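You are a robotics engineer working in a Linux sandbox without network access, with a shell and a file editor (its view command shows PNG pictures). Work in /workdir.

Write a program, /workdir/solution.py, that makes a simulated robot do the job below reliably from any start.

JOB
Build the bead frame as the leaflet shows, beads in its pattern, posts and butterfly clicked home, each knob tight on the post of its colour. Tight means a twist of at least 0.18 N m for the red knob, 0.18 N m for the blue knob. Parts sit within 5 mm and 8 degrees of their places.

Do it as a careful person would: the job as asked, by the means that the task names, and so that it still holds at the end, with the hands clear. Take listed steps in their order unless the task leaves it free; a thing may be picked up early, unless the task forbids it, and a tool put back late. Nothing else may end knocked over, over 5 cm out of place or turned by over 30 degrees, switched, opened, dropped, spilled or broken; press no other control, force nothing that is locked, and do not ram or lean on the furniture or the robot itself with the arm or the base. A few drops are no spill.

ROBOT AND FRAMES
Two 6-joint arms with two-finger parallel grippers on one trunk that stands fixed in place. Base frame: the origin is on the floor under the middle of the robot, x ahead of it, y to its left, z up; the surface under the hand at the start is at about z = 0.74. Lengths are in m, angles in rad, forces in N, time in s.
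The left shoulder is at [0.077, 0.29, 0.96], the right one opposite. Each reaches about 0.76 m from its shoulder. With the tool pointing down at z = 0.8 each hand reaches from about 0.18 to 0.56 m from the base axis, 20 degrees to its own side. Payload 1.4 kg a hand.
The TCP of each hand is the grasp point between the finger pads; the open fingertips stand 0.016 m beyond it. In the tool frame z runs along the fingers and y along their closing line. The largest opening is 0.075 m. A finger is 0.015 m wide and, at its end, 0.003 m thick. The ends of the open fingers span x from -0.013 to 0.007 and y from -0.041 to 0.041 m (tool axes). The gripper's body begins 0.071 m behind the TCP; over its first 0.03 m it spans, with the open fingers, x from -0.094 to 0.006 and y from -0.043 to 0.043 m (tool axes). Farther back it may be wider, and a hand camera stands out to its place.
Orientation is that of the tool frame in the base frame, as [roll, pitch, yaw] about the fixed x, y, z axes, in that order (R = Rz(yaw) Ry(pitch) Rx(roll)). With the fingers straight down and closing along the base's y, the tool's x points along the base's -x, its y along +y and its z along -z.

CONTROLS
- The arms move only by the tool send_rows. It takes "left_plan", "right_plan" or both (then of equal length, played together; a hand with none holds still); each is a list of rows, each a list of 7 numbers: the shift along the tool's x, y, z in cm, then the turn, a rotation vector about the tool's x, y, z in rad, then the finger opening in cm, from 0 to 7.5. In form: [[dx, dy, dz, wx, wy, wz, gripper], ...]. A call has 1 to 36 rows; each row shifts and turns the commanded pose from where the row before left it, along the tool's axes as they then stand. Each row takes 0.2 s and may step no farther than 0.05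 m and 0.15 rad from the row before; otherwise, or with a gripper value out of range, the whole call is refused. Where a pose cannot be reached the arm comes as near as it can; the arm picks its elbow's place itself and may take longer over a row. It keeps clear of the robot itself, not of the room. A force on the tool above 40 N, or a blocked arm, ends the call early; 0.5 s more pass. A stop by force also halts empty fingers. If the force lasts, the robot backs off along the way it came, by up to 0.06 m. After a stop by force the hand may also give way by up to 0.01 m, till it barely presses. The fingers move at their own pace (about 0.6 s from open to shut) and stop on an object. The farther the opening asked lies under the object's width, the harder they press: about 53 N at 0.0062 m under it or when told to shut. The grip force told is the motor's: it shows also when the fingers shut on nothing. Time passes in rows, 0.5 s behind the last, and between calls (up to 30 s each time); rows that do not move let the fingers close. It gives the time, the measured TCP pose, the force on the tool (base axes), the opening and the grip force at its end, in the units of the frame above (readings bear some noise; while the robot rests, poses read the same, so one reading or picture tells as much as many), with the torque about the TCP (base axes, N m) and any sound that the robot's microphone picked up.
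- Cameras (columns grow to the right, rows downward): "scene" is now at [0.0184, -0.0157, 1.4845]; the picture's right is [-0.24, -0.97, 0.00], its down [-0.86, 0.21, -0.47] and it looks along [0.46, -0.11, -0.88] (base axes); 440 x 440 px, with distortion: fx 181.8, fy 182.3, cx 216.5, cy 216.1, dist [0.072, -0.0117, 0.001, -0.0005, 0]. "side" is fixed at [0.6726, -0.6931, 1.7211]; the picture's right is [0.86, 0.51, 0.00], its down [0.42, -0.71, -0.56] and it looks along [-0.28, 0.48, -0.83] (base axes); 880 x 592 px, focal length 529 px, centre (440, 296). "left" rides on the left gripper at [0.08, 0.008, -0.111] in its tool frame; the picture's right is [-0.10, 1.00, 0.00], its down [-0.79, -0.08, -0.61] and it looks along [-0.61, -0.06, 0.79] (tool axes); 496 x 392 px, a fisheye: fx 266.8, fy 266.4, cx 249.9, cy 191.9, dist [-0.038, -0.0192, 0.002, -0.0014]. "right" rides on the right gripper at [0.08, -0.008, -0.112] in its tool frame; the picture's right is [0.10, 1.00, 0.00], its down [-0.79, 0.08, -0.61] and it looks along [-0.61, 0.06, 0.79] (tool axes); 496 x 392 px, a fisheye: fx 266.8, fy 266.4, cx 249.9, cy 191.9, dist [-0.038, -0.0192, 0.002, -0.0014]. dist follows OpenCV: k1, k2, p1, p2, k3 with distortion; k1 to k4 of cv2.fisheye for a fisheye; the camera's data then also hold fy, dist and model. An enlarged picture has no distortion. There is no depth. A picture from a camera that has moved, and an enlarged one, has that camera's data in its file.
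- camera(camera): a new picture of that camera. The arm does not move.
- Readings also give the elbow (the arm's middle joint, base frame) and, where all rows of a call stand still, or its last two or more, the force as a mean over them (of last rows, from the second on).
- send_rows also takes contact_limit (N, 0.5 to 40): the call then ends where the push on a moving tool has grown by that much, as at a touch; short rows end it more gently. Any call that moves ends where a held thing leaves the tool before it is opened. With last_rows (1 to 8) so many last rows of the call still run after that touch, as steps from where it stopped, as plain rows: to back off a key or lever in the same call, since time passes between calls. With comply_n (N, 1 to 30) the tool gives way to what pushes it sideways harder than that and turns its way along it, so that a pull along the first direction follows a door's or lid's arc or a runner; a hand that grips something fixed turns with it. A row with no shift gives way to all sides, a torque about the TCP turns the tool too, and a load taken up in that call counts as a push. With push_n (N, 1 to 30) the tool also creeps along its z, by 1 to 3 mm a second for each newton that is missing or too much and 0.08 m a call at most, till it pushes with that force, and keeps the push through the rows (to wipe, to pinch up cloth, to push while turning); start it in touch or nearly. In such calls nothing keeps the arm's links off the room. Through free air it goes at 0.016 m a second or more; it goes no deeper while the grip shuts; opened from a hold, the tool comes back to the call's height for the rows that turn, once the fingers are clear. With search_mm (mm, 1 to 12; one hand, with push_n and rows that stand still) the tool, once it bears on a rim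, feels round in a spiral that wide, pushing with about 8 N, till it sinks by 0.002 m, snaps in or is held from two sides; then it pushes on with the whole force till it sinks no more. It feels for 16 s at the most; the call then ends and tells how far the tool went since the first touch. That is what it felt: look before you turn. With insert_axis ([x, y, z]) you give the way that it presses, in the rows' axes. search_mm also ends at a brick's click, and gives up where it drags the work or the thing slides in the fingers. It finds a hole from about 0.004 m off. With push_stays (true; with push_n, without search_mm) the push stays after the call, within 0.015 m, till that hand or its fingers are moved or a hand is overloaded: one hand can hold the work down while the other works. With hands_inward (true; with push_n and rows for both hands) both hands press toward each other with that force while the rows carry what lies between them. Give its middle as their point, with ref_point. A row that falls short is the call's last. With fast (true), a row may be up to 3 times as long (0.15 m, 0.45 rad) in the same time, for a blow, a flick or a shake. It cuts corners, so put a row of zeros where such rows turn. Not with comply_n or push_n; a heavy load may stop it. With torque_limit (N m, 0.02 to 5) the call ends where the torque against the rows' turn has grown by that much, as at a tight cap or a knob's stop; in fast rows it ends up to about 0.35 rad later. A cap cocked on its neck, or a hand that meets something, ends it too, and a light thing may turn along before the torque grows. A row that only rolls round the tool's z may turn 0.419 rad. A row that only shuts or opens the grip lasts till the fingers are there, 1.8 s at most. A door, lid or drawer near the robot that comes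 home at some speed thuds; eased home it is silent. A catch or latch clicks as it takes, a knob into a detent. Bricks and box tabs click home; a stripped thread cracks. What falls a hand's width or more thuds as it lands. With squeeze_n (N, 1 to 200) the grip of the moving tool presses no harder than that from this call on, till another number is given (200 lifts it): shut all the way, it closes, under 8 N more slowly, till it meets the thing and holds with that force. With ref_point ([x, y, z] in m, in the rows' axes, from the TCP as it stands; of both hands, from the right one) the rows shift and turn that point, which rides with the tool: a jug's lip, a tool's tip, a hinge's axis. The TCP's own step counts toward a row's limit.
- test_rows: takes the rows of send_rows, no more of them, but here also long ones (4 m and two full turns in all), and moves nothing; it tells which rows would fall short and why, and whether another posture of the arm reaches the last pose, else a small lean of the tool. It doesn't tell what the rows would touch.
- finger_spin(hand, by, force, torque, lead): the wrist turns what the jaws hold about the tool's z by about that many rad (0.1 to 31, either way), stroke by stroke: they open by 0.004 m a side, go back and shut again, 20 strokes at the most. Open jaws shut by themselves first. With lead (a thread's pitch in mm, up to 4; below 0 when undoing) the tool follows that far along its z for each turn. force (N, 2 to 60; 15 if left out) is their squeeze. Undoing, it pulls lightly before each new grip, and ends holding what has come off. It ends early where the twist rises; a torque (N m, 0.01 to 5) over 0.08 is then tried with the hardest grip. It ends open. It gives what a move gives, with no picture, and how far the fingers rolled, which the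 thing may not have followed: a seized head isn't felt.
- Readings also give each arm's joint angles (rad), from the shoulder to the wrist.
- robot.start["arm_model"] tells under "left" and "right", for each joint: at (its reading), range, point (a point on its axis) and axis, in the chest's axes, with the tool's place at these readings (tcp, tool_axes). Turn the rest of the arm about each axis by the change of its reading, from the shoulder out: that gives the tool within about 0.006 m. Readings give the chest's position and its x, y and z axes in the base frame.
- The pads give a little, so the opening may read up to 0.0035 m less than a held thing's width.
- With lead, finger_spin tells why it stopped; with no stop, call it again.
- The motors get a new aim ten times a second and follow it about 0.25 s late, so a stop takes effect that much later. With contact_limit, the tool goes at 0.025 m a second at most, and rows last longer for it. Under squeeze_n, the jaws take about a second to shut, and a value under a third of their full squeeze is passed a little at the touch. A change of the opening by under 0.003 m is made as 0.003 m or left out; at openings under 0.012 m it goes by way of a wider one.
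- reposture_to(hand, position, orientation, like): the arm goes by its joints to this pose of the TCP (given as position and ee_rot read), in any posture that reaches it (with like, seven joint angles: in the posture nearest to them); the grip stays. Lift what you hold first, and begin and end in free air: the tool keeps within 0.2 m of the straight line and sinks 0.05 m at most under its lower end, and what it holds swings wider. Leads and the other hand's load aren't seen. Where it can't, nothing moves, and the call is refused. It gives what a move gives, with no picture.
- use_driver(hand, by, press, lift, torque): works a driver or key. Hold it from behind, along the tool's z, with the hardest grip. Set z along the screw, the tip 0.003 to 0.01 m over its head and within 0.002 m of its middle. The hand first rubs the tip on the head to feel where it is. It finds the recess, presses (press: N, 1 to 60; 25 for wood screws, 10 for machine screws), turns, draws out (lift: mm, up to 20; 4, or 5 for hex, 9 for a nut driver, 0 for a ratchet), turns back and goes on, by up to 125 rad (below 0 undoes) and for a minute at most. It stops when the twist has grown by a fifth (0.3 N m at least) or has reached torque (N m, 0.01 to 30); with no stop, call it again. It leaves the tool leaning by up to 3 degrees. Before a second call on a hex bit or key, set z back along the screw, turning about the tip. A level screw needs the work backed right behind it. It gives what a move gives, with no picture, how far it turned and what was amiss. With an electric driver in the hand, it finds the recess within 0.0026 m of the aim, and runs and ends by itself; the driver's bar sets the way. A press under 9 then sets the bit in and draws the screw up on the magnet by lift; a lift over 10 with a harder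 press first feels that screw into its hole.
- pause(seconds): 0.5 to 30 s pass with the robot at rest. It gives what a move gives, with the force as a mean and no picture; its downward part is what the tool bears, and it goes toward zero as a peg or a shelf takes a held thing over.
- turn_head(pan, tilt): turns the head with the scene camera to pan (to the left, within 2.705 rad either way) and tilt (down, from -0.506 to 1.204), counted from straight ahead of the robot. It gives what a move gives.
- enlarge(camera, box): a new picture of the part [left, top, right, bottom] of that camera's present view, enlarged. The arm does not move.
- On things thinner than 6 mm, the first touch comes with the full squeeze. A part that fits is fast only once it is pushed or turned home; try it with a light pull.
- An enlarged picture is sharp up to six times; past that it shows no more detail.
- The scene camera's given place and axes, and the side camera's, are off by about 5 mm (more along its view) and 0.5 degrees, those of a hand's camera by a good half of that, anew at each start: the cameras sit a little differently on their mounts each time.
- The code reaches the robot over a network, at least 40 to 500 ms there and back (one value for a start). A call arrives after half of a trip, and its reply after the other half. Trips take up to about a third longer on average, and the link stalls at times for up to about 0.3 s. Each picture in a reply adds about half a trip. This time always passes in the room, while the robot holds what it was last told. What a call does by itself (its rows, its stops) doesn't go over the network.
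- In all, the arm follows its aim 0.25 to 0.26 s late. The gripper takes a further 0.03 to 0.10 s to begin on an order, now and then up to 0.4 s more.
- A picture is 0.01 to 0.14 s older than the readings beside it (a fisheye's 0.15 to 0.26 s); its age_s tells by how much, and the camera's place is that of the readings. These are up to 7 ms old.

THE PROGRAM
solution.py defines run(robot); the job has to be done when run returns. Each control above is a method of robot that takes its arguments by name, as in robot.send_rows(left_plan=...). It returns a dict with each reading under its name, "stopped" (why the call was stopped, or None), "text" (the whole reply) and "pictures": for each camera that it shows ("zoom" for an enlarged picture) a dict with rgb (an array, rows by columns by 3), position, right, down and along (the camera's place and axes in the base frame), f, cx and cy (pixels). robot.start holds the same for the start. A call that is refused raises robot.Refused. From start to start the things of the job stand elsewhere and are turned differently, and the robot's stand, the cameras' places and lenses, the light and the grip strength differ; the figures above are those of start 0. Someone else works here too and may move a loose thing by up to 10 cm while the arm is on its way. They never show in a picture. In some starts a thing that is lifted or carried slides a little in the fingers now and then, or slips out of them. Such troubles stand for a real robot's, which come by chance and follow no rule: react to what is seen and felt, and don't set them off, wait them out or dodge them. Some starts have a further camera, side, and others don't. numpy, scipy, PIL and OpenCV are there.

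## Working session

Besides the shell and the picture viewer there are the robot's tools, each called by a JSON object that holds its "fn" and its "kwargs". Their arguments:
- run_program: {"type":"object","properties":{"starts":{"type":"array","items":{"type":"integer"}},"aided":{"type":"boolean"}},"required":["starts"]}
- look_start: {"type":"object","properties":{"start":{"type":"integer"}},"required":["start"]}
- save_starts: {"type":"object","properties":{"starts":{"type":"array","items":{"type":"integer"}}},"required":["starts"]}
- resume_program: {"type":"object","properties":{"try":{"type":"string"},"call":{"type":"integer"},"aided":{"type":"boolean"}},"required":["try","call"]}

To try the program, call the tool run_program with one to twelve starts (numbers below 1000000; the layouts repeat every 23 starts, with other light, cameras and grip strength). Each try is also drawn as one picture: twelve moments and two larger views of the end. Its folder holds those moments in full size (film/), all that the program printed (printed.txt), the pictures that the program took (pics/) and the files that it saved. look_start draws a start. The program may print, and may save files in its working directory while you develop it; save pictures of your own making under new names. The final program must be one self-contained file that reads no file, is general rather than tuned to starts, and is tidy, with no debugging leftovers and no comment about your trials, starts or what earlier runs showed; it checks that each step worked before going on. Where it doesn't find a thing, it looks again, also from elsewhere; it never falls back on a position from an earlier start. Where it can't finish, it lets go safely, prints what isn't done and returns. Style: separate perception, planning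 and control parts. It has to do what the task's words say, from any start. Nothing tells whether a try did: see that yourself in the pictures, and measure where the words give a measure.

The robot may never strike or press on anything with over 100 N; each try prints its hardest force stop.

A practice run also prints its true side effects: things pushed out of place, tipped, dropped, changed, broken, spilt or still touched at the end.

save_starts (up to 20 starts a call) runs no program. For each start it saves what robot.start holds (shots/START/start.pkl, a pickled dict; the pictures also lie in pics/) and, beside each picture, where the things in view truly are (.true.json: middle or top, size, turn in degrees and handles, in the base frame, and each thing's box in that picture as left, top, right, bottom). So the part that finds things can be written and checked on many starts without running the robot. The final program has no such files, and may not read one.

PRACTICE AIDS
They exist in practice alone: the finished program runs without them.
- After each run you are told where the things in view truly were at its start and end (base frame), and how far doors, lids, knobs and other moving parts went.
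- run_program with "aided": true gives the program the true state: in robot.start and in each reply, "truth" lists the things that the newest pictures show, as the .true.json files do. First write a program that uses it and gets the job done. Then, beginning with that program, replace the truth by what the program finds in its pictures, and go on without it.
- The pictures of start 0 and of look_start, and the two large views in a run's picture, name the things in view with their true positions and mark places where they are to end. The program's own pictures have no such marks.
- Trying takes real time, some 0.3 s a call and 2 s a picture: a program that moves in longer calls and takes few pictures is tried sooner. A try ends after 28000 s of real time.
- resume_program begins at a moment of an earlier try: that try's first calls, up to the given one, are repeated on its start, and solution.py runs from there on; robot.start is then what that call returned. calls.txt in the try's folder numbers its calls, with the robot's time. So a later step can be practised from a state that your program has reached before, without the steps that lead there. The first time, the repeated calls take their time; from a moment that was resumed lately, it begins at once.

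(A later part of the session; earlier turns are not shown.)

```bash
cd /workdir && cat src/h_workshop.py
```

```text
# ======================================================================================
# The workshop: the looks and moves that every step is made of.
# ======================================================================================

ASTRAY = 0.025                           # a thing found farther than this from where it was seen needs a new plan


def box_corners(low, high):
    return np.array(list(itertools.product(*zip(low, high))), float)


def corners_of(thing):
    return apply(thing.pose, np.vstack([solid.bounds for solid in thing.shape.solids]))


def stray(shape, a, b):
    """How far the shape's farthest point moves from one pose to the other."""
    return np.linalg.norm(apply(a, shape.corners) - apply(b, shape.corners), axis=1).max()


def nearest_twin(thing, pose):
    """The turn that leaves the thing looking the same and brings it nearest to the pose."""
    twins = thing.shape.twins
    if thing.shape.order > 4:
        twins = twins[::thing.shape.order]
        rest = inverse(thing.pose)[None] @ pose
        twins = np.array([twin @ turn(Z * heading(inverse(twin) @ rest[0])) for twin in twins])
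    return min(twins, key=lambda twin: gap(thing.pose @ twin, pose)[1])


class Workshop:
    """Knows what is where on the table, and handles single things."""

    def __init__(self, robot):
        self.robot = robot
        self.arms = {hand: Arm(robot, hand) for hand in SIDES}
        self.models = {hand: arm.model for hand, arm in self.arms.items()}
        self.cameras = Cameras(robot, self.arms)
        self.things, self.table, self.base, self.pattern, self.leaflet_seen = [], None, None, None, None
        self.margin = 0.035

    def others(self, *things):
        return [thing for thing in self.things if thing not in things]

    def loose(self, kind):
        return [thing for thing in self.things if thing.kind == kind and thing.seat is None]

    def stands_of(self, thing):
        return [stand for stand in self.loose("stand") if in_stand(thing) and overlaps(thing, [stand], 0.002)]

    def nearest_arm(self, point):
        return min(self.arms.values(), key=lambda arm: arm.model.reach(point))

    def room(self, arm, margin=None):
        things = self.others(arm.load.thing) if arm.load else self.things
        load = arm.load and (arm.load.thing, arm.load.pose)
        return Room(arm.model, things, max(arm.width, arm.opening), load, margin or self.margin)

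    # ---- moving ----

    def go(self, arm, joints):
        """Moves to a posture by a roomy way; failing that, it first edges out of where it is, then takes a narrow way."""
        route = self.room(arm).path(arm.joints, joints)
        if route is None and self.back_away(arm, 0.0, self.margin):
            route = self.room(arm).path(arm.joints, joints)
        for margin in (0.012, 0.005):
            route = self.room(arm, margin).path(arm.joints, joints) if route is None else route
        if route is None:
            raise Trouble(f"there is no clear way for the {arm.hand} arm")
        arm.follow(route)

    def travel(self, arm, joints):
        """Moves one arm through the open, with the other out of its way."""
        for other in self.arms.values():
            if other is not arm:
                self.park(other)
        self.go(arm, joints)

    def park(self, arm):
        """Takes the arm out of the head's view; a load stays over the table."""
        if arm.load:
            self.go(arm, WAITING)
        elif not arm.parked:
            self.go(arm, PARKED)

    def set_fingers(self, arm, opening):
        """Opens or shuts empty fingers, at a place where nothing is in their way."""
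        rooms = [Room(arm.model, self.things, width) for width in np.linspace(arm.width, opening, 5)]
        if min(room.clearance(arm.joints[None])[0] for room in rooms) < 0.007:
            self.travel(arm, WAITING)
        arm.fingers(opening)

    def back_away(self, arm, least=0.01, roomy=ROOMY):
        way = self.room(arm).way_out(arm.pose, least, roomy)
        if way is not None:
            arm.glide(way)
        return way is not None

    # ---- looking ----

    def view_from_above(self):
        for arm in self.arms.values():
            self.park(arm)
        tiles = [box_corners((x, y, TABLE), (x + 0.42, y + 0.42, TABLE)) for x in (0.1, 0.5) for y in (-1.0, -0.6, -0.2, 0.2)]
        return top_view([self.cameras.look("scene", tile, 0.01) for tile in tiles])

    def read_leaflet(self):
        tiles = [box_corners((0.6, y, TABLE), (0.8, y + 0.6, TABLE + 0.3)) for y in (-0.75, -0.2)]
        axes = LOOKING_DOWN @ turn(X * 50 * DEG)[:3, :3]
        pose, _ = find_leaflet(stitch([self.cameras.look("scene", tile) for tile in tiles], axes, 600, (450, 220), (850, 420)))
        halves = [apply(pose @ SHEET_POSE, box_corners((0, y, 0), (0, y + SHEET[0] / 2, SHEET[1]))) for y in (-SHEET[0] / 2, 0)]
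        views = [self.cameras.look("scene", half, 0.02) for half in halves]
        return read_pattern(stitch(views, axes, 1000, (750, 350), (1400, 700)), pose)

    def survey(self):
        """Reads the leaflet, and finds the table and what lies on it."""
        for arm in self.arms.values():
            if not arm.parked:
                arm.follow(np.array([arm.joints, np.r_[arm.joints[0], PARKED[1:]], PARKED]))
        for pan, tilt in ((0.0, 0.85), (0.25, 0.7), (-0.3, 0.7), HEAD):
            self.cameras.turn_head(pan, tilt)
            self.pattern, pose = self.read_leaflet()
            if self.pattern:
                break
        self.cameras.turn_head(*HEAD)
        top = self.view_from_above()
        self.table = find_table(top)
        self.leaflet_seen = level(pose)
        self.things = find_kit(top, [Thing("leaflet", self.leaflet_seen)], self.table)
        if not self.pattern or not self.loose("base"):
            raise Trouble("the leaflet's pattern or the base is not to be made out")
        self.base = self.loose("base")[0]

    def look_again(self):
        """Finds the frame anew, and the loose things that have left their places."""
        top, leaflet = self.view_from_above(), self.loose("leaflet")[0]
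        correction = self.cameras.pose("scene") @ inverse(self.cameras.head)
        leaflet.pose = grounded(correction @ self.leaflet_seen, self.leaflet_seen, leaflet.shape, top.eye)
        held = [arm.load.thing for arm in self.arms.values() if arm.load]
        built = [thing for thing in self.things if thing.seat is not None]
        kept = [thing for thing in self.others(self.base, *built)
                if thing is leaflet or thing in held or still_there(top, thing, self.others(thing))]
        if self.base not in held:
            pose = find_frame(top, self.frame_solids(built), self.base.pose, kept, self.table)
            if pose is None:
                raise Trouble("the frame is not to be found")
            self.set_base(pose)
        self.things = find_kit(top, kept + [self.base] + built, self.table, fallen=True)

    def search(self, kind):
        """A further part of this kind, or None. The hands' cameras look for it, first where the head sees least."""
        points, bodies = map_points(TABLE + 0.015)[::10, ::10].reshape(-1, 3), bodies_of(self.things)
        free = np.min([solid.distance(apply(inverse(pose), points)) for pose, solid in bodies], axis=0) > 0.01
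        points = points[free & on_table(points, self.table) & (reaches(self.models, points).min(1) < 0.75)]
        unseen = np.where(hidden(self.cameras.pose("scene")[:3, 3], points, bodies), 1, 0.05)
        near = np.linalg.norm(points[:, None] - points, axis=2) < 0.12
        for _ in range(14):
            middle = np.argmax(near @ unseen)
            arm = self.nearest_arm(points[middle])
            sought = points[near[middle] & (unseen > 0.3 * unseen[near[middle]].max())]
            for joints in lookouts(self.room(arm), sought, self.things, 1, 0.35):
                if self.room(arm).path(arm.joints, joints) is not None:
                    self.travel(arm, joints)
                    view = self.cameras.look(arm.hand, sought, 0.1)
                    if found := find_kind(view, kind, 1, self.things, self.table, fallen=True):
                        return found[0]
                    unseen[(sample(view.valid, view.pixels(points)) > 0.99) & ~hidden(view.eye, points, bodies + view.blinds)] *= 0.02
            unseen[near[middle]] *= 0.4
        return None

    def make_sure(self, thing):
        """Looks from near by how a thing lies; false if it is not to be seen there."""
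        arm = self.nearest_arm(thing.centre)
        for _ in self.viewpoints(arm, thing, 2, here=False):
            view = self.cameras.look(arm.hand, corners_of(thing), 0.03)
            for found in find_kind(view, thing.kind, 1, self.others(thing), self.table, fallen=True):
                log('  made sure', thing.kind, round(lean(thing.pose) / DEG), round(lean(found.pose) / DEG), round(found.merit, 2), mm(np.r_[found.centre - thing.centre, 0, 0, 0]))
                thing.pose, thing.sure = found.pose, True
                return True
        return False

    def calibrate(self, count):
        """Shows the base to all cameras, to learn how the arms and the cameras truly stand."""
        base, calibration = self.base, self.cameras.calibration
        others = bodies_of(self.others(base))
        for arm in self.arms.values():
            self.park(arm)
        overview = self.cameras.look("scene", corners_of(base), 0.02)
        first = fit_outline([overview], base.shape.solids, base.pose, spread(base.pose, [0.01] * 3, [0.03] * 3), others)
        if first.support < 0.5:
            raise Trouble("the base is not where it was seen")
        calibration.new_place(base.pose)
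        calibration.add("scene", overview, first)

        def unmoved():
            again = self.cameras.look("scene", corners_of(base), 0.02)
            pose = again.pose @ inverse(overview.pose) @ first.pose
            fit = fit_outline([again], base.shape.solids, pose, spread(pose, [0.0003] * 3, [0.001] * 3), others, 2.0)
            log('  unmoved', round(fit.merit, 2), round(first.merit, 2), fit.seen)
            return fit.seen > 60 and fit.merit > 0.8 * first.merit

        for arm in self.arms.values():
            todo = lookouts(self.room(arm), apply(base.pose, base.shape.skin[::25]), self.others(base), count)
            while todo:
                joints = todo.pop(int(np.argmin([np.abs(joints - arm.joints).max() for joints in todo])))
                if self.room(arm).path(arm.joints, joints) is None:
                    continue
                self.travel(arm, joints)
                view = self.cameras.look(arm.hand, corners_of(base), 0.04)
                if not unmoved():
                    self.park(arm)
                    if not unmoved():
                        raise Trouble("the base has been moved")
                doubt = spread(base.pose, [0.012] * 3, [0.05] * 3, pivot=view.eye)
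                start = rough_match(view, base.shape.solids, base.pose, doubt, others)
                fit = fit_outline([view], base.shape.solids, base.pose, doubt, others, 16.0, start)
                if fit.support > 0.5:
                    calibration.add(arm.hand, view, fit)
                    base.pose = calibration.solve()

    def measure(self, name, solids, pose, others, doubts, turns=(0,), also=()):
        """Fits solids to a new view, within the first of the doubts that will do, and then to close-ups if it is coarse.

        also holds views from other cameras that count as well.
        """
        corners = apply(pose, np.vstack([solid.bounds for solid in solids]))
        view, best = self.cameras.look(name, corners, 0.014), None
        for doubt in doubts:
            fit = locate([view, *also], solids, pose, doubt, others, turns)
            if best is None or fit.merit > (best[0].merit + 1) / 2 or fit.support > 0.5 > best[0].support:
                best = fit, doubt
            if best[0].merit > 0.85:
                break
        fit, doubt = best
        if fit.support < 0.5 or fit.seen < 15:
            return None
        if view.focal < 1.8 * self.cameras.lenses[name]["f"]:
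            return self.refine(name, solids, pose, others, doubt, fit.pose, fit.pose, also)
        return fit.pose

    def refine(self, name, solids, pose, others, doubt, start, otherwise=None, also=()):
        views = self.cameras.close_ups(name, [(start, solid) for solid in solids], others)
        fit = views and fit_outline([*views, *also], solids, pose, doubt, others, 8.0, start)
        return fit.pose if fit and fit.support > 0.55 else otherwise

    def examine(self, name, thing, *doubts, also=()):
        """The thing's pose in a new view of the place where it should be, or None."""
        turns = np.array([0, 1, -1]) * 15 * DEG if "knob" in thing.kind else (0,)
        pose = self.measure(name, thing.shape.details, thing.pose, bodies_of(self.others(thing)), doubts, turns, also)
        return None if pose is None else pose @ nearest_twin(Thing(thing.kind, pose), thing.pose)

    def find_again(self, arm, thing):
        """Measures a resting thing with the hand's camera; false if it is not seen about where it was."""
        tilt = 0.05 if thing.kind in STAND_DEPTH else 0.01
        if thing.seat is None:
            foot = apply(thing.pose, thing.shape.corners)[:, 2].min()
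            floors = [TABLE + STAND_TOP - STAND_DEPTH[thing.kind]] if in_stand(thing) else []
            floors += [] if self.stands_of(thing) and floors else [TABLE]
            thing.pose = raised(thing.pose, min((floor - foot for floor in floors), key=abs))
        pose = self.examine(arm.hand, thing, spread(thing.pose, (0.003, 0.003, 0.002), (0.006, 0.006, 0.06), pivot=thing.centre),
                            spread(thing.pose, (0.007, 0.007, 0.003), (tilt, tilt, 0.2), pivot=thing.centre))
        if pose is not None:
            thing.pose = pose
        return pose is not None

    def viewpoints(self, arm, thing, count, here=True):
        """Pauses here where the arm is, and then at further places from which its camera sees the thing."""
        if here and not arm.parked:
            yield
        points = apply(thing.pose, thing.shape.skin[::len(thing.shape.skin) // 40 + 1])
        for joints in lookouts(self.room(arm), points, self.others(thing), count, 0.3):
            if self.room(arm).path(arm.joints, joints) is not None:
                self.travel(arm, joints)
                yield

    def check_load(self, arm, also=()):
        """Measures how the load sits between the fingers. It may have swung about the pads, or slid, mostly downward."""
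        load, tool = arm.load, arm.pose
        axes = tool[:3, :3] @ spins(1, np.arctan2(-tool[2, 0], -tool[2, 2]))
        pose = self.examine(arm.hand, load.thing, *(
            spread(load.thing.pose, (aside, 0.001, down), (0.008, swing, 0.008), axes, tool[:3, 3]) for aside, down, swing in (
                (0.0015, 0.0015, 0.02), (0.0015, 0.002, 0.15), (0.003, 0.010, 0.05), (0.010, 0.015, 0.2))), also=also)
        if pose is not None:
            load.thing.pose, load.pose = pose, inverse(arm.pose) @ pose
        return pose is not None

    def hangs(self, arm, stand, height):
        """Whether the stand is seen so far above the table rather than on it."""
        view = self.cameras.look(arm.hand, corners_of(stand), 0.02)
        others = [(arm.load.thing.pose, solid) for solid in arm.load.thing.shape.solids]
        resting, hanging = (locate([view], stand.shape.solids, pose, spread(pose, [0.003] * 3, [tilt] * 3, pivot=arm.pose[:3, 3]), others)
                            for pose, tilt in ((stand.pose, 0.01), (raised(stand.pose, height), 0.05)))
        return hanging.pose[2, 3] > TABLE + 0.012 and hanging.merit > max(0.55, resting.merit + 0.15)

    def head_views(self, thing):
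        """A view of the thing from the head, set right by the frame that it also shows; none if that is hidden."""
        view = self.cameras.look("scene", np.vstack([corners_of(thing), corners_of(self.base)]), 0.01)
        doubt = spread(self.base.pose, [0.003] * 3, [0.003] * 3)
        fit = fit_outline([view], self.base.shape.solids, self.base.pose, doubt, bodies_of(self.others(self.base)))
        log('  head view', mm(difference(fit.pose, self.base.pose)), round(fit.support, 2), fit.seen)
        view.pose, view.play = self.base.pose @ inverse(fit.pose) @ view.pose, 0.001
        return [view] if fit.support > 0.6 and fit.seen > 60 else []

    def watch_load(self, arm):
        """Measures with the head's camera where a long load is, at the height that the arm gives it."""
        load = arm.load
        pose = self.examine("scene", load.thing, spread(load.thing.pose, (0.003, 0.003, 0.0005), (0.003, 0.003, 0.02)))
        if pose is not None:
            load.thing.pose, load.pose = pose, inverse(arm.pose) @ pose
        return pose is not None

    def set_base(self, pose):
        self.base.pose = pose
        for thing in self.things:
            if thing.seat is not None:
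                thing.pose = pose @ thing.seat

    def frame_solids(self, parts):
        return self.base.shape.solids + [Solid(apply(thing.seat, solid.corners), solid.colour)
                                         for thing in parts for solid in thing.shape.details]

    def check_frame(self, name, just_seen=False):
        """Measures the base, with the posts and the rail if they are on it."""
        firm = [thing for thing in self.things if thing.seat is not None and thing.kind.endswith(("post", "rail"))]
        solids = self.frame_solids(firm)
        others, guess = bodies_of(self.others(self.base, *firm)), level(self.base.pose)
        doubt = spread(guess, (0.004, 0.004, 0.002), (0.006, 0.006, 0.015))
        pose = self.refine(name, solids, guess, others, doubt, self.base.pose) if just_seen else None
        if pose is None:
            pose = self.measure(name, solids, guess, others, [doubt])
        if pose is not None:
            self.set_base(pose)
        return pose is not None

    # ---- handling ----

    def grip(self, plan):
        """Comes up to the thing, looking twice whether it is still there, and shuts the fingers on it."""
        arm, thing, seen = self.arms[plan.hand], plan.thing, plan.thing.centre
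        self.set_fingers(arm, opening_for(plan.width))
        room, tool = self.room(arm), thing.pose @ plan.grasp
        stops = [inverse(tool) @ stop for least in (0.065, 0.03) if (stop := room.way_out(tool, least)) is not None]
        if not stops:
            raise Trouble(f"there is no way in to the {thing.kind}")
        self.travel(arm, arm.model.solve(tool @ stops[0]))
        found = self.find_again(arm, thing)
        if found and len(stops) > 1 and np.linalg.norm(thing.centre - seen) < ASTRAY:
            arm.creep(thing.pose @ plan.grasp @ stops[1])
            found = self.find_again(arm, thing)
        if not found or np.linalg.norm(thing.centre - seen) > ASTRAY:
            thing.failed_grasps.append(plan.grasp)
            thing.sure = found
            raise Trouble(f"the {thing.kind} is not where it was seen")
        tool = thing.pose @ plan.grasp
        arm.creep(*between(tool @ stops[-1], tool, 4))
        log('  gripping', mm(difference(arm.pose, tool)))
        if gap(arm.pose, tool)[0] < 0.007:
            arm.fingers(0)
        if abs(arm.width + 0.0015 - plan.width) > 0.005:
            thing.failed_grasps.append(plan.grasp)
            raise Trouble(f"the {arm.hand} hand has missed the {thing.kind}")
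        return arm

    def take(self, plan):
        """Grips the thing and lifts it clear; if it sticks in its stand, both are set down again."""
        arm, thing = self.grip(plan), plan.thing
        tool, stands, middle = thing.pose @ plan.grasp, self.stands_of(thing), thing.centre
        lifted = raised(tool, lift_height(thing))
        way = wriggle(tool, thing) if in_stand(thing) else between(tool, lifted, 4)[:-1]
        arm.load = Load(thing, inverse(plan.grasp), plan.width)
        arm.glide(*way, lifted)
        if gap(arm.pose, lifted)[0] > 0.008:
            arm.creep(lifted, lifted)
        if stands and self.hangs(arm, stands[0], (arm.pose - tool)[2, 3]):
            arm.glide(tool, step=0.006)
            thing.failed_grasps.append(plan.grasp)
            self.let_go(arm)
            raise Trouble(f"the {thing.kind} sticks in its stand")
        if stands and self.check_load(arm) and (slid := (arm.pose - tool)[2, 3] - (thing.centre - middle)[2]) > 0.004:
            log('SLID', slid)
            arm.glide(raised(lifted, slid))
        return arm

    def let_go(self, arm):
        """Opens the fingers a little and backs away."""
        arm.load = None
        arm.fingers(opening_for(arm.width, 0.0055))
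        self.back_away(arm, 0.03)

    def put_down(self, arm, pose):
        self.travel(arm, arm.model.solve(raised(pose, 0.028) @ inverse(arm.load.pose)))
        self.check_load(arm)
        tool = pose @ inverse(arm.load.pose)
        lowest = min(apply(tool, solid.corners)[:, 2].min() for solid in gripper_solids(arm.width) + camera_solids(arm.hand))
        tool = raised(tool, max(-0.002, TABLE + 0.001 - lowest))
        arm.creep(raised(tool, 0.018), raised(tool, 0.010))
        arm.glide(tool, step=0.005)
        log('  putting', mm(difference(arm.pose, tool)))
        if gap(arm.pose, tool)[0] > 0.015:
            raise Trouble(f"the {arm.hand} hand does not get down to the table")
        thing = arm.load.thing
        arm.relax()
        arm.fingers(opening_for(arm.load.width, 0.0015))
        self.robot.pause(seconds=1)
        self.let_go(arm)
        thing.pose = pose
        if not any(self.find_again(arm, thing) for _ in self.viewpoints(arm, thing, 1)):
            thing.sure = False
            raise Trouble(f"the {thing.kind} has not stayed where it was put")

    def draw_nearer(self, thing):
        """Rakes a far thing over the table with the fingertips or a tall load; false if they cannot get there."""
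        arm = self.nearest_arm(thing.centre)
        for _ in range(3):
            plan, seen = rake(arm.model, thing, self.others(thing, arm.load and arm.load.thing), arm.load), thing.centre
            if plan is None:
                return False
            tools, way = plan
            if not arm.load:
                self.set_fingers(arm, 0)
            self.travel(arm, arm.model.solve(tools[0]))
            if not self.find_again(arm, thing):
                thing.sure = False
                raise Trouble(f"the {thing.kind} is not where it was seen")
            if np.linalg.norm(thing.centre - seen) < 0.004:
                break
        tools = frame(thing.centre - seen) @ tools
        log('  rake', thing.kind, thing.centre.round(3), round(np.arccos(-tools[0, 2, 2]) / DEG), apply(tools[0], Z * FINGERTIP) - thing.centre, way)
        arm.creep(*tools[1:])
        thing.pose = frame(way) @ thing.pose
        if not self.find_again(arm, thing):
            raise Trouble(f"the {thing.kind} has not come along")
        return True

    def recover(self):
        """Gets the hands clear after a mishap, and looks at the table anew."""
        for arm in self.arms.values():
            if arm.load and arm.width < arm.load.width - 0.008:
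                self.things.remove(arm.load.thing)
                arm.load = None
            if not arm.parked:
                if not arm.load and arm.opening == 0:
                    arm.fingers(opening_for(arm.width, 0.006))
                self.back_away(arm, 0.0)
        self.look_again()
```

```bash
cd /workdir && cat src/f_planning.py | sed -n 1,330p
```

```text
# ======================================================================================
# Planning: clearances, paths, grasps, and where to put things.
# ======================================================================================

ROOMY, TIGHT = 0.013, 0.0015             # clearance in free moves, and the least next to a part
SPARE = 0.009                            # between an open finger and the part it is about to take
ALOFT = np.array([[0.0, 1.3, 1.3, 1.57], [0.3, 1.0, 0.9, 1.57]])         # middle joints that carry the hand over the frame
JOINT_LEVERS = np.array([0.45, 0.45, 0.35, 0.22, 0.16, 0.12])
FINGER_SKIN = np.vstack([skin(gripper_solids(0)[2:3], 0.006), skin(gripper_solids(0)[3:4], 0.010)])
HAND_SKIN = {hand: np.vstack([skin(PALM, 0.013), skin(camera_solids(hand), 0.008)]) for hand in SIDES}
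RANDOM = np.random.default_rng(0)
TRUNK = {hand: trunk_bodies(hand) for hand in SIDES}


def strain(model, tools):
    """A cost for tool poses that bring joints near the ends of their ranges; infinite beyond them."""
    margin = model.slack(model.solve(tools))
    return np.where(margin > 0.05, 3 * np.clip(1 - margin / 0.3, 0, 1) ** 2, np.inf)


def raised(poses, height):
    return shift(z=height) @ poses


class Room:
    """What one arm has to keep clear of, with its fingers so far open and perhaps a load (thing, pose in the tool)."""

    def __init__(self, model, things, opening, load=None, margin=ROOMY):
        self.model, self.margin, self.far = model, margin, margin + 0.012
        finger = FINGER_SKIN + Y * opening / 2
        self.hand = np.vstack([finger, finger * (1, -1, 1), HAND_SKIN[model.hand]])
        self.points = np.vstack([self.hand, apply(load[1], load[0].shape.skin)]) if load else self.hand
        self.bodies = bodies_of(things) + TRUNK[model.hand]
        boxes = np.array([apply(pose, solid.bounds) for pose, solid in self.bodies])
        self.low, self.high = boxes.min(1) - self.far, boxes.max(1) + self.far

    def clearance(self, joints):
        """The distance to the nearest obstacle for each posture."""
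        tools, (_, elbow, end, wrist, motor) = forward(self.model.hand, joints)
        links = [elbow + (end - elbow) * t for t in (0.3, 0.5, 0.7, 0.85, 1)] + [(end + wrist) / 2, wrist, motor]
        tools, links = self.model.root @ tools, apply(self.model.root, np.stack(links, 1))
        least, inner = np.full(len(joints), self.far), (tools[:, 0, 3] < 0.37) & (tools[:, 2, 3] < 0.92)
        if inner.any():
            read = forward(self.model.hand, self.model.rough_reading(joints[inner]))[0]
            least[inner] = np.minimum(self.far, 0.004 + 3 * BUMPER.distance(apply(read, self.hand[::3])).min(1))
        for points, radius in ((apply(tools, self.points), 0.0), (links, 0.053)):
            low, high = points.min(1) - radius, points.max(1) + radius
            least = np.minimum(least, low[:, 2] - TABLE)
            close = ((low[None] < self.high[:, None]) & (high[None] > self.low[:, None])).all(-1)
            for i in np.flatnonzero(close.any(1)):
                (pose, solid), rows = self.bodies[i], np.flatnonzero(close[i])
                some = points[rows]
                row, column = np.nonzero(((some > self.low[i] - radius) & (some < self.high[i] + radius)).all(-1))
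                np.minimum.at(least, rows[row], solid.distance(apply(inverse(pose), some[row, column])) - radius)
        return least

    def clearance_at(self, tools, slack=0.03):
        """The same for tool poses; negative where one is out of reach."""
        joints = self.model.solve(np.reshape(tools, (-1, 4, 4)))
        return np.where(self.model.slack(joints) > slack, self.clearance(joints), -1)

    def way_out(self, tool, least=0.03, roomy=ROOMY):
        """The end of a straight move from a tight place into the open, or None."""
        back, inward = -tool[:3, 2], tool[:3, 0]
        steps = np.r_[0, 0.006, np.arange(0.012, 0.14 if roomy == ROOMY else 0.2, 0.012)]
        slack = min(0.03, self.model.slack(self.model.solve(tool)) - 0.02)
        for way in (back, Z, unit(back + Z), unit(back + inward), inward):
            tools = np.array([frame(way * step) @ tool for step in steps])
            clear = self.clearance_at(tools[:7], slack)
            if not (clear[-1] > roomy and least <= steps[6]) and clear[1:].min() > min(0, clear[0] - 0.001):
                clear = np.r_[clear, self.clearance_at(tools[7:], slack)]
            passable = np.cumprod(clear >= min(clear[0] - 0.0005, 0.003)) > 0
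            free = np.flatnonzero(passable & (clear > roomy) & (steps[:len(clear)] >= least))
            if len(free):
                return tools[free[0]]
        return None

    def exits(self, start, goal):
        """Postures that are likely to lead out of tight places, or over everything."""
        tools = self.model.tool(np.array([start, goal]))
        steps = (0.03, 0.06, 0.1, 0.17, 0.25)
        beside = [frame(way * step) @ tool for tool in tools for step in steps
                  for aside in (tool[:3, 0], -tool[:3, 0], -tool[:3, 2]) for way in (aside, unit(Z + aside))]
        above = [raised(tool, step) for tool in tools for step in steps]
        aloft = [np.r_[joints[0], pitches, joints[5]] for joints in np.linspace(start, goal, 4) for pitches in ALOFT]
        return np.vstack([self.model.solve(np.array(beside + above)), aloft])

    def path(self, start, goal):
        """Postures that lead from start to goal through the open, or None.

        It tries the shortest route through scattered postures; where that is blocked, ways near by get a toll.
        """
        ends = self.clearance(np.array([start, goal])) - 0.001

        def spare(joints):
            allowed = np.full(len(joints), self.margin)
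            for end, clear in zip((start, goal), ends):
                away = np.linalg.norm((joints - end) * JOINT_LEVERS, axis=1)
                allowed = np.minimum(allowed, clear + 0.03 * away + 0.12 * np.maximum(away - 0.08, 0))
            return self.clearance(joints) - allowed

        def blockage(a, b):
            joints = np.linspace(a, b, int(np.linalg.norm((a - b) * JOINT_LEVERS) / 0.010) + 3)
            for some in (joints[2::5], joints):
                if (room := spare(some)).min() < 0:
                    return some[np.argmin(room)]
            return None

        def toll(place):
            away = np.linalg.norm((nodes - place) * JOINT_LEVERS, axis=1)
            return 0.04 * (away[:, None] + away - lengths < 0.015)

        verdicts = {(0, 1): blockage(start, goal)}
        nodes, more = np.array([start, goal]), self.exits(start, goal)
        if verdicts[0, 1] is None:
            return nodes
        for scatter in (0.15, 0.25, 0.35, 0.5, 0.7):
            middles = start + (goal - start) * np.clip(RANDOM.uniform(-0.2, 1.2, (90, 1)), 0, 1)
            more = np.vstack([more, middles + RANDOM.normal(size=middles.shape) * scatter * (0.7, 1, 1, 1, 0.5, 1)])
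            nodes, more = np.vstack([nodes, more[(self.model.slack(more) > 0.07) & (spare(more) > 0.001)]]), more[:0]
            lengths = np.linalg.norm((nodes[:, None] - nodes) * JOINT_LEVERS, axis=2)
            costs = lengths + 0.02 + sum(toll(place) for place in verdicts.values() if place is not None)
            for _ in range(70):
                for (i, j), place in verdicts.items():
                    costs[i, j] = costs[j, i] = lengths[i, j] if place is None else np.inf
                before = dijkstra(costs, indices=0, return_predecessors=True)[1]
                if before[1] < 0:
                    break
                route = [1]
                while route[0] != 0:
                    route.insert(0, before[route[0]])
                for edge in (tuple(sorted(pair)) for pair in zip(route, route[1:])):
                    if edge not in verdicts:
                        verdicts[edge] = blockage(nodes[edge[0]], nodes[edge[1]])
                    if verdicts[edge] is not None:
                        costs += toll(verdicts[edge])
                        break
                else:
                    return nodes[route]
        return None


@functools.lru_cache
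def grasps_of(kind):
    """All ways to hold a part: the tool's poses in its frame, the widths between the pads, and costs."""
    poses, widths, costs = [], [], []
    angles = np.arange(0, 360, 5) * DEG
    for (point, axis, width, cost), sign in itertools.product(SHAPES[kind].pinches, (1, -1)):
        down = -Z if abs(axis[2]) < 0.5 else X
        axes = np.c_[np.cross(sign * axis, down), sign * axis, down] @ spins(1, angles)
        for short, extra in ((0, 0), (0.005, 0.4), (0.009, 1.5), (0.0125, 3)):
            poses += [frame(point - short * a[:, 2], a) for a in axes]
            widths += [width] * len(axes)
            costs += [cost + extra] * len(axes)
    poses, costs = np.array(poses), np.array(costs)
    if SHAPES[kind].tall:                                       # the camera should see past a tall part to its foot
        eyes = unit(apply(poses, CAMERA_PLACE[None])[:, 0])
        costs += 4 * np.clip(1 - np.hypot(eyes[:, 0], eyes[:, 1]) / 0.3, 0, 1)
    return poses, np.array(widths), costs


def slant_cost(tools, most=70 * DEG):
    slant = np.arccos(np.clip(-tools[..., 2, 2], -1, 1))
    return np.where(slant < most, slant ** 2, np.inf)


class Goal:
    """Where a part is to go: its equal end poses, and how far above them it comes in.

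    slide: how far it may slide down by itself. slant: how far from straight down the hand may point.
    """

    def __init__(self, poses, rise, slide=0.0, slant=70 * DEG):
        self.poses, self.rise, self.slide, self.slant = np.array(poses), rise, slide, slant


class Transfer:
    """A plan to take a thing with one hand and bring it to one of a goal's poses."""

    def __init__(self, cost, hand, thing, grasp, width, end):
        self.cost, self.hand, self.thing, self.grasp, self.width, self.end = cost, hand, thing, grasp, width, end


class Load:
    """A thing in a hand: its pose in the tool frame, and its width between the pads."""

    def __init__(self, thing, pose, width):
        self.thing, self.pose, self.width, self.failures = thing, pose, width, 0


def opening_for(width, spare=SPARE):
    return min(WIDEST, width + 2 * spare)


def in_stand(thing):
    return thing.kind in STAND_DEPTH and lean(thing.pose) < 0.5


def lift_height(thing):
    """How far a thing must rise to come free of the table, or of the stand it is in."""
    return STAND_DEPTH[thing.kind] + 0.016 if in_stand(thing) else 0.024


def wriggle(tool, thing):
    """Tool poses that draw a part slowly out of its stand, rocking it about its foot so that it does not wedge."""
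    foot = frame(thing.centre - Z * (thing.shape.centre[2] - STAND_DEPTH[thing.kind] / 2))
    heights = np.arange(0.0013, STAND_DEPTH[thing.kind] + 0.005, 0.0013)
    return [nudged(foot, np.array([0, 0, height, 0.018 * np.sin(1.1 * i), 0.018 * np.cos(1.1 * i), 0])) @ inverse(foot) @ tool
            for i, height in enumerate(heights)]


def tightness(clearance):
    return 3 * max(0, 1 - clearance / 0.008) ** 2 if clearance > TIGHT else np.inf


class Planner:
    """Chooses hand and grasp for one thing among the others."""

    def __init__(self, models, thing, others):
        self.models, self.thing, self.others = models, thing, others
        grasps, self.widths, costs = grasps_of(thing.kind)
        tips = apply(thing.pose @ grasps, np.array([(x, 0, z) for x, z, _ in FINGER[:2]]))
        rises = np.maximum(0, TABLE + 0.002 - tips[..., 2].min(1))               # that keep the fingertips off the table
        self.grasps, self.costs = grasps.copy(), costs + np.where(rises < 0.007, 500 * rises, np.inf)
        self.grasps[:, :3, 3] += np.outer(rises, thing.pose[2, :3])
        for failed in thing.failed_grasps:
            self.costs = self.costs + 2.0 * (np.einsum("nij,ij->n", self.grasps[:, :3, :3], failed[:3, :3]) > 2.85)
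        self.taking, self.placing = {}, {}

    def taking_cost(self, hand, index):
        """The cost of the tightness around a grasp where the thing is now."""
        if (hand, index) not in self.taking:
            tool, width = self.thing.pose @ self.grasps[index], self.widths[index]
            room = Room(self.models[hand], self.others + [self.thing], opening_for(width))
            cost = tightness(room.clearance_at(tool)[0] + (0.002 if width > 0.058 else 0))
            if cost < np.inf:
                lifted = between(tool, raised(tool, lift_height(self.thing)), 2)
                if Room(self.models[hand], self.others, width).clearance_at(lifted).min() < TIGHT or room.way_out(tool) is None:
                    cost = np.inf
            self.taking[hand, index] = cost
        return self.taking[hand, index]

    def descent(self, hand, grasp, width, end, goal):
        """The cost of bringing the thing down to an end pose, and how far above it the hand has to let go."""
        tool = end @ grasp
        key = (hand, width, goal.rise) + tuple(np.round(tool[:3].ravel(), 4) + 0.0)
        if key not in self.placing:
            heights = np.linspace(goal.rise + 0.008, 0, int(goal.rise / 0.008) + 2)
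            room = Room(self.models[hand], self.others, opening_for(width, 0.005))
            clear = room.clearance_at(np.array([raised(tool, h) for h in heights]))
            limits = np.where(heights <= goal.slide, 0.005, TIGHT) if goal.slide else TIGHT
            count = int(np.cumprod(clear > limits).sum())
            cost, above = np.inf, heights[max(count - 1, 0)]
            if count and above <= goal.slide:
                placed = Thing(self.thing.kind, end)
                if Room(self.models[hand], self.others + [placed], opening_for(width, 0.005)).way_out(raised(tool, above), 0.01) is not None:
                    cost = tightness(clear[:count].min()) + 25 * above
            self.placing[key] = cost, above
        return self.placing[key]

    def end_costs(self, hand, grasps, goal):
        """The costs of posture for each grasp (rows) at each of the goal's poses (columns)."""
        tools = goal.poses[None] @ grasps[:, None]
        costs = slant_cost(tools, goal.slant)
        some = np.isfinite(costs)
        costs[some] += np.maximum(*(strain(self.models[hand], raised(tools[some], h)) for h in (goal.slide, goal.rise + 0.012)))
        return costs

    def transfer(self, goal, hands=SIDES, effort=250):
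        """The best direct way to bring the thing to the goal, or None."""
        options = []
        tools = self.thing.pose @ self.grasps
        for hand in hands:
            costs = self.costs + slant_cost(tools)
            usable = np.flatnonzero(np.isfinite(costs))
            costs[usable] += np.maximum(*(strain(self.models[hand], raised(tools[usable], h)) for h in (0, lift_height(self.thing))))
            usable = usable[np.isfinite(costs[usable])]
            totals = costs[usable, None] + self.end_costs(hand, self.grasps[usable], goal)
            options += [(totals[i, j], hand, usable[i], j) for i, j in zip(*np.nonzero(np.isfinite(totals)))]
        best, spent = None, len(self.taking) + len(self.placing)
        for cost, hand, index, j in sorted(options):
            work = len(self.taking) + len(self.placing) - spent
            if best and (cost + 25 * max(0, goal.slide - 0.04) > best.cost - 0.1 or work > effort / 3) or work > effort:
                break
            cost += self.taking_cost(hand, index)
            if cost < (best.cost if best else np.inf):
                cost += self.descent(hand, self.grasps[index], self.widths[index], goal.poses[j], goal)[0]
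                if cost < (best.cost if best else np.inf):
                    best = Transfer(cost, hand, self.thing, self.grasps[index], self.widths[index], goal.poses[j])
        return best

    def best_end(self, hand, grasp, width, goal):
        """The goal's pose that suits a thing already held by this grasp, or None."""
        costs = self.end_costs(hand, grasp[None], goal)[0]
        totals = [(costs[j] + self.descent(hand, grasp, width, goal.poses[j], goal)[0], j)
                  for j in np.argsort(costs)[:16] if costs[j] < np.inf]
        return goal.poses[min(totals)[1]] if totals and min(totals)[0] < np.inf else None


HOVER = 0.008                            # a part waits this far above the place where it first touches
RAIL_SEAT = BASE_TOP - TENON + POST_TOP
ROD_TOP = BASE_TOP - ROD_DEPTH + ROD_LENGTH
KNOB_REACH = 0.355                       # from the shoulder, for a hand that points straight down on a knob


class Step:
    """One part to build in, with its seat on the base.

    depth: how far it goes down from its first touch. short: how far above its seat a light push leaves it.
    slide and slant are those of its goal.
    """

    def __init__(self, kind, x, z, depth, short=0.0, slide=0.0, slant=70 * DEG):
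        self.kind, self.seat, self.depth, self.short = kind, shift(x, 0, z), depth, short
        self.slide, self.slant, self.clicks = slide, slant, kind.endswith(("post", "butterfly"))
        self.part, self.clicked, self.setbacks = None, False, 0

    def goal(self, base):
        return Goal(base @ self.seat @ SHAPES[self.kind].twins, self.depth + HOVER, self.slide, self.slant)


def building_steps(pattern):
    """The leaflet's steps in their order."""
    steps = [Step("rod", x, BASE_TOP - ROD_DEPTH, ROD_DEPTH) for x in ROD_PLACES]
    for layer, kinds in enumerate(pattern):
        z = BASE_TOP + layer * BEAD_HEIGHT
        steps += [Step(kind, x, z, ROD_TOP - z, slide=ROD_TOP - z - 0.025) for kind, x in zip(kinds, ROD_PLACES)]
    steps += [Step(colour + " post", x, BASE_TOP - TENON, TENON, 0.001) for colour, x in POST_PLACES.items()]
    steps += [Step("rail", 0, RAIL_SEAT, STUD_TOP - POST_TOP)]
    steps += [Step(colour + " knob", x, RAIL_SEAT + RAIL_HEIGHT, STUD_TOP - POST_TOP - RAIL_HEIGHT, 0.0075, slant=3 * DEG)
```

```bash
cd /workdir && cat src/f_planning.py | sed -n 330,590p
```

```text
    steps += [Step(colour + " knob", x, RAIL_SEAT + RAIL_HEIGHT, STUD_TOP - POST_TOP - RAIL_HEIGHT, 0.0075, slant=3 * DEG)
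              for colour, x in POST_PLACES.items()]
    return steps + [Step("butterfly", 0, RAIL_SEAT + RAIL_HEIGHT - PEG, PEG, 0.001, slant=33 * DEG)]


KNOB_GRASP = frame(Z * 0.022, DOWN)


def about_knob(knob, yaws):
    """Tool poses that hold the knob from above at these yaws."""
    return np.array([flat(*knob.pose[:2, 3], yaw, knob.pose[2, 3]) @ KNOB_GRASP for yaw in yaws])


def stroke(model, knob, tool, way):
    """Tool poses about the knob, from the tool's yaw to the end of the wrist's range; way is -1 for clockwise."""
    poses = about_knob(knob, heading(tool @ inverse(KNOB_GRASP)) + way * np.arange(0, 4.6, 0.06))
    joints = model.solve(poses)
    roll = joints[:, 5] * np.sign(np.median(np.diff(joints[:, 5])))
    others = model.slack(np.c_[joints[:, :5], np.zeros(len(joints))])
    return poses[:max(1, int(np.cumprod((roll < JOINT_RANGE[5, 1] - 0.2) & (others > 0.03)).sum()))]


def reaches(models, points):
    """The level distances of points from the left and the right shoulder."""
    return np.stack([model.reach(points) for model in models.values()], -1)


class Floor:
    """A map of how far each cell of the table is from each thing, and from the table's edge."""

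    def __init__(self, things, table):
        self.things, self.table = things, table
        self.distances = [self.distance_map(thing) for thing in things]

    @staticmethod
    def cells(points):
        return (points[..., :2] - MAP_CORNER) / CELL

    def distance_map(self, thing):
        free = np.ones(MAP_SIZE[::-1], np.float32)
        for pose, solid in thing.bodies():
            hull = cv2.convexHull(self.cells(apply(pose, solid.corners)).astype(np.float32))
            paint(MAP_SIZE, hull[:, 0], 0, free)
        return cv2.distanceTransform(free.astype(np.uint8), cv2.DIST_L2, 5) * CELL

    @staticmethod
    def footprints(shape, poses):
        sparse = shape.skin[np.unique(np.round(apply(poses[0], shape.skin)[:, :2] / 0.012), axis=0, return_index=True)[1]]
        return apply(poses, sparse)[..., :2]

    def distances_to(self, shape, poses):
        """For each pose of the shape, its distance from each thing."""
        cells = np.round(self.cells(self.footprints(shape, poses))).astype(int)
        column, row = np.moveaxis(np.clip(cells, 0, np.array(MAP_SIZE) - 1), -1, 0)
        return np.array([distance[row, column].min(1) for distance in self.distances]).T

    def room(self, shape, poses):
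        """For each pose of the shape: its distance from each thing, and from the table's edge."""
        points = self.footprints(shape, poses)
        return self.distances_to(shape, poses), np.minimum(points - self.table[0], self.table[1] - points).min((1, 2))


def building_sites(models, base, things, table):
    """Poses for the base from which the arms can do every step, the best first, each with the things in its way."""
    others = [thing for thing in things if thing is not base]
    poses = np.array([flat(x, y, yaw * DEG) for yaw in (90, 75, 105, 60, 120) for x in np.arange(0.28, 0.401, 0.01)
                      for y in np.arange(-0.34, 0.341, 0.015)])
    poses = poses @ turn(Z * np.pi * (base.pose[1, 0] < 0))
    floor = Floor(others, table)
    room, edge = floor.room(base.shape, poses)
    fixed = np.array([thing.kind in ("stand", "leaflet") or thing.kind in STAND_DEPTH for thing in others])
    in_way = (room < np.where(fixed, 0.015, 0.020)) | (floor.room(SHAPES["rail"], poses)[0] < 0.06) & ~fixed
    posts = reaches(models, apply(poses, np.outer(list(POST_PLACES.values()), X)))
    rods = reaches(models, apply(poses, np.outer(ROD_PLACES, X))).max(1)
    costs = in_way.sum(1) + 2 * np.abs(poses[:, 0, 0]) + 30 * np.clip(posts.min(2).max(1) - 0.325, 0, 1)
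    costs += 40 * np.clip(0.035 - edge, 0, 1) + 40 * np.clip(0.05 - room[:, fixed].min(1), 0, 1)
    for thing in others:
        taking = reaches(models, thing.centre)
        placing = posts.max(1) if "post" in thing.kind else rods
        if thing.kind not in ("stand", "leaflet") and "knob" not in thing.kind:
            effort = 5 * np.clip(taking - 0.55, 0, 1) + 5 * np.clip(placing - 0.42, 0, 1)
            costs += np.minimum(np.where((taking < 0.68) & (placing < 0.60), effort, np.inf).min(1), 1.5 + 3 * (thing.kind in STAND_DEPTH))
    costs[(edge < 0.012) | (in_way & fixed).any(1) | (posts.min(2).max(1) > KNOB_REACH) | (posts.min((1, 2)) < 0.22)] = np.inf
    return [(poses[i], [thing for thing, hit in zip(others, in_way[i]) if hit]) for i in np.argsort(costs) if costs[i] < np.inf]


def stopover(models, thing, others, table, goal, keep_clear=()):
    """A transfer to a free place on the table from which the thing can go on to the goal, or at least nearer to that."""
    shape, planner = thing.shape, Planner(models, thing, others)
    floor = Floor(others + list(keep_clear), table)
    places = np.array([(x, y) for x in np.arange(0.22, 0.62, 0.02) for y in np.arange(-0.8, 0.6, 0.02)])
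    tall = np.array([apply(other.pose, other.shape.corners)[:, 2].max() > TABLE + 0.06 or other in keep_clear
                     for other in floor.things])
    target = reaches(models, goal.poses[0, :3, 3])
    beyond = 100 * (target - KNOB_REACH) if goal.slant < 0.1 else 10 * (target - 0.47)
    onward = (8 * np.abs(reaches(models, places) - 0.34) + np.maximum(beyond, 0)).min(1)
    giving = (8 * np.clip(reaches(models, places) - 0.42, 0, 1) + 100 * (reaches(models, places) > 0.66) + 20 * np.clip(
        reaches(models, thing.centre) - max(0.6, reaches(models, thing.centre).min()), 0, 1)).min(1)
    fallback = None
    for rest in sorted((rest for rest in shape.rests if lean(rest) < lean(thing.pose) + 0.5 or len(shape.rests) == 1), key=lean):
        round_ = lean(rest) < 0.1 and shape.order > 4
        yaws = np.arange(0, 360 / shape.order if lean(rest) < 0.1 else 360, 30) * DEG
        options = []
        for yaw in yaws[:1] if round_ else yaws:
            poses = np.array([shift(*place) for place in places]) @ flat(0, 0, yaw) @ rest
            room, edge = floor.room(shape, poses)
            costs = onward + giving + np.linalg.norm(places - thing.centre[:2], axis=1)
            costs += 60 * np.clip(np.where(tall, 0.075, 0.04) - room, 0, 1).max(1) + 50 * np.clip(0.06 - edge, 0, 1)
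            costs[(room < np.where(tall, 0.03, 0.02)).any(1) | (edge < 0.015)] = np.inf
            for _ in range(8):
                options.append((costs.min(), poses[np.argmin(costs)]))
                costs[np.linalg.norm(places - places[np.argmin(costs)], axis=1) < 0.05] = np.inf
        for cost, pose in sorted(options, key=lambda option: option[0])[:16]:
            plan = cost < 50 and planner.transfer(Goal(pose @ shape.twins, 0.02, 0.008 * (lean(rest) > 1)), effort=80)
            if plan and Planner(models, Thing(thing.kind, pose), others + list(keep_clear)).transfer(goal, effort=80):
                return plan
            fallback = fallback or plan
    return fallback or None


def resting_place(models, hand, load, others, table):
    """A free place on the table where the hand can put what it holds, at worst just as it is held; or None."""
    shape, floor, options = load.thing.shape, Floor(others, table), []
    as_held = frame(axes=load.thing.pose[:3, :3]) @ frame(-shape.centre)
    as_held = raised(as_held, -apply(as_held, shape.corners)[:, 2].min())
    places = np.array([(x, y) for x in np.arange(0.22, 0.62, 0.02) for y in np.arange(-0.8, 0.6, 0.02)])
    places = places[np.abs(models[hand].reach(places) - 0.38) < 0.15]
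    for rest, yaw in itertools.product(shape.rests + [as_held], np.arange(0, 360, 30) * DEG):
        poses = np.array([shift(*place) for place in places]) @ flat(0, 0, yaw) @ rest
        room, edge = floor.room(shape, poses)
        costs = 5 * np.abs(models[hand].reach(places) - 0.36) + 60 * np.clip(0.07 - np.minimum(room.min(1), edge), 0, 1)
        costs += (20 if rest is as_held else 3 * lean(rest)) + RANDOM.uniform(0, 0.2, len(costs))
        options += [(costs[i], poses[i]) for i in np.argsort(costs)[:12:4] if min(room[i].min(), edge[i]) > 0.015]
    planner = Planner(models, load.thing, others)
    for _, pose in sorted(options, key=lambda option: option[0]):
        end = planner.best_end(hand, inverse(load.pose), load.width, Goal(pose @ shape.twins, 0.03, 0.022))
        if end is not None:
            return end
    return None


def finger_strokes(thing, length, azimuth, hooks):
    """Costs and tool poses with which shut fingers draw the thing nearer by its far rim.

    Rolled on its side, the hand can lie flatter and so reach farther than it can for a grasp.
    The hook is how far the fingertips get below the rim; short of the rim, they press on the top.
    """
    corners, outward = apply(thing.pose, thing.shape.corners) - thing.centre, flat(0, 0, azimuth)[:3, 0]
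    steps = np.linspace(0, length + 0.005, 7)
    for hook, slant, roll in itertools.product(hooks, np.arange(44, 70, 3) * DEG, np.array([90, -90, 105, -105, 75, -75]) * DEG):
        slope = 83 * DEG - slant
        rim = corners[np.argmax(corners @ (outward * np.sin(slope) + Z * np.cos(slope)))]
        start = thing.centre + outward * (rim @ outward + hook / np.tan(slope)) + Z * (rim[2] + 0.003 - max(hook, 0.005))
        tools = np.tile(np.eye(4), (len(steps), 1, 1))
        tools[:, :3, :3] = spins(2, azimuth) @ spins(1, 1.5 * steps - slant) @ DOWN @ spins(2, roll)
        tools[:, :3, 3] = start - np.outer(steps, outward)
        yield slant ** 2 - 200 * hook + 3 * abs(np.cos(roll)), tools @ shift(z=-FINGERTIP)


def stick_strokes(thing, length, azimuth, load):
    """Costs and tool poses with which the foot of a tall load, leaning outward, draws the thing nearer."""
    far = (apply(inverse(flat(*thing.centre[:2], azimuth)) @ thing.pose, thing.shape.corners)).max(0)
    axis = load.pose[:3, 2] * np.sign(load.pose[2, 2])
    for tilt in np.arange(0, 41, 5) * DEG:
        tool = frame(axes=spins(1, -np.arctan2(axis[0], axis[2]) - tilt) @ DOWN)
        points = apply(tool @ load.pose, np.vstack([load.thing.shape.skin, load.thing.shape.corners]))
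        points, tool = points + Z * (lift := 0.006 - points[:, 2].min()), raised(tool, lift)
        foot = points[points[:, 2] < far[2] + 0.004]
        tool = shift(far[0] + 0.008 - foot[:, 0].min(), -(foot[:, 1].min() + foot[:, 1].max()) / 2) @ tool
        yield 3 * abs(tilt - 0.3), np.array([flat(*thing.centre[:2], azimuth) @ shift(-step) @ tool
                                             for step in np.linspace(0, length + 0.008, 7)])


def rake(model, thing, others, load=None, hooks=(0.009, 0.006, 0.003, 0.0, -0.002, -0.004), slack=0.2):
    """The tool's poses as a hand, empty or with a tall load, comes down and draws a far thing nearer, and the thing's way.

    From the first and the last of the poses the hand's camera sees the thing.
    """
    floor, options, above = Floor(others, None), [], 0.055 if load else 0.03
    room = Room(model, others, load.width, (load.thing, load.pose)) if load else Room(model, others, 0.0)
    for length, swerve in itertools.product((0.08, 0.06, 0.04), np.array([0, 12, -12, 24, -24]) * DEG):
        azimuth = np.arctan2(*(thing.centre - shoulder(model.hand))[1::-1]) + swerve
        way = -length * flat(0, 0, azimuth)[:3, 0]
        if floor.distances_to(thing.shape, np.array([frame(way * share) @ thing.pose for share in (0.5, 0.75, 1)])).min() > 0.010:
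            strokes = stick_strokes(thing, length, azimuth, load) if load else finger_strokes(thing, length, azimuth, hooks)
            options += [(cost - 25 * length + abs(swerve), tools, way) for cost, tools in strokes]
    for _, tools, way in sorted(options, key=lambda option: option[0]):
        if model.slack(model.solve(tools)).min() > (slack if load else 0.06) and all(
                room.clearance_at(some).min() > 0.005 for some in (tools[::6], tools[1:6], raised(tools[::6], above))):
            tools = [raised(tools[0], above * share) for share in (1, 0.7, 0.4, 0.2)] + [*tools, raised(tools[-1], above)]
            if not load:
                return np.array(tools), way
            for aside in (frame(side * unit(np.cross(way, Z))) for side in (0.06, -0.06)):
                if all(room.clearance_at(between(tool, aside @ tool, 4)).min() > 0.005 for tool in (tools[0], tools[-1])):
                    return np.array([aside @ tools[0], *tools, aside @ tools[-1]]), way
    return None


def beyond_fingers(model, thing, others):
    """Whether a small thing lies so far off that even fingertips cannot hook it, once the rods and posts are gone."""
    low = [other for other in others if not other.shape.tall or other.kind == "leaflet"]
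    return thing.shape.radius < 0.05 and model.reach(thing.centre) > 0.67 and not rake(model, thing, low, hooks=(0.005,))


def errand(models, hand, stick, thing, others, goal):
    """A transfer of a tall part to its goal by a grasp that lets it rake the far thing nearer on the way; or None."""
    for slant in np.array([20, 30, 40, 50]) * DEG:
        planner = Planner(models, stick, others + [thing])
        tools = stick.pose @ planner.grasps
        planner.costs[(tools[:, 2, 0] > -np.sin(slant - 0.02)) | (tools[:, 2, 3] < TABLE + 0.11)] = np.inf
        plan = planner.transfer(goal, [hand])
        if plan and rake(models[hand], thing, others, Load(stick, inverse(plan.grasp), plan.width), slack=0.22):
            return plan
    return None


def lookouts(room, points, things, count, farthest=0.45):
    """Varied postures in the open from which the hand's camera sees most of the points."""
    target = points.mean(0)
    joints = RANDOM.uniform((-1.2, -0.2, 0.8, 0.2, 1.2, -1.5), (1.2, 1.3, 2.2, 1.4, 1.95, 1.5), (6000, 6))
    tools = room.model.tool(joints)
    cameras = tools @ room.model.mount
    rays = target - cameras[:, :3, 3]
    distances = np.linalg.norm(rays, axis=1)
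    good = ((unit(rays) * cameras[:, :3, 2]).sum(1) > np.cos(32 * DEG)) & (unit(rays)[:, 2] < -0.5) & (distances > 0.16)
    good &= (tools[:, 2, 2] < -0.6) & (tools[:, 0, 3] > 0.2)
    good = np.flatnonzero(good & (distances < max(farthest, np.min(distances[good], initial=9) + 0.1)))[:250]
    good = good[room.clearance(joints[good]) > room.margin + 0.005] if len(good) else good
    hand, shares = gripper_solids(WIDEST), []
    for i in good:
        seen = unit(apply(inverse(cameras[i]), points))[:, 2] > np.cos(42 * DEG)
        shares.append((seen & ~hidden(cameras[i, :3, 3], points, [(tools[i], s) for s in hand] + bodies_of(things))).mean())
    chosen, shares = [], np.array(shares)
    while len(chosen) < count and shares.max(initial=0) > 0.3:
        apart = np.min([np.linalg.norm((joints[good] - other) * (1, 1, 1, 1, 1, 0.5), axis=1) for other in chosen], 0) if chosen else 0
        best = np.argmax((2 * np.minimum(shares, 0.8) - 2 * distances[good] + np.minimum(apart, 1.0)) - 9 * (shares <= 0.3))
        chosen.append(joints[good[best]])
        shares[best] = 0
    return chosen


def showing_pose(room, tool, load, things, base, head):
    """A pose near the tool's in which the cameras see the load against a background of another colour."""
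    options, model = [], room.model
    for along, across in itertools.product((0, 0.05, -0.05)[:1 + 2 * ("post" in load.thing.kind)], (0, 0.04, -0.04, 0.065, -0.065)):
        pose = frame(base[:3, :2] @ (along, across)) @ tool
        if room.clearance_at(between(tool, pose, 6)).min() > 0.008:
            views = [blank_view(pose @ model.mount, [(pose, solid) for solid in gripper_solids(load.width)])]
            views += [blank_view(head, arm_bodies(model, model.solve(pose), load.width))] * int(load.thing.shape.tall)
            bodies, merit = Thing(load.thing.kind, pose @ load.pose).bodies(), 0
            foot = min(apply(place, solid.corners)[:, 2].min() for place, solid in bodies) + TENON * ("post" in load.thing.kind)
            for view in views:
                heights = outline(view, bodies, bodies_of(things) + view.blinds)[0][:, 2]
                merit += np.sqrt(len(heights) + 5 * (heights < foot + 0.02).sum())
            options.append((merit * (1 - np.hypot(along, across)), pose))
    return max(options, key=lambda option: option[0], default=(0, tool))[1]
```

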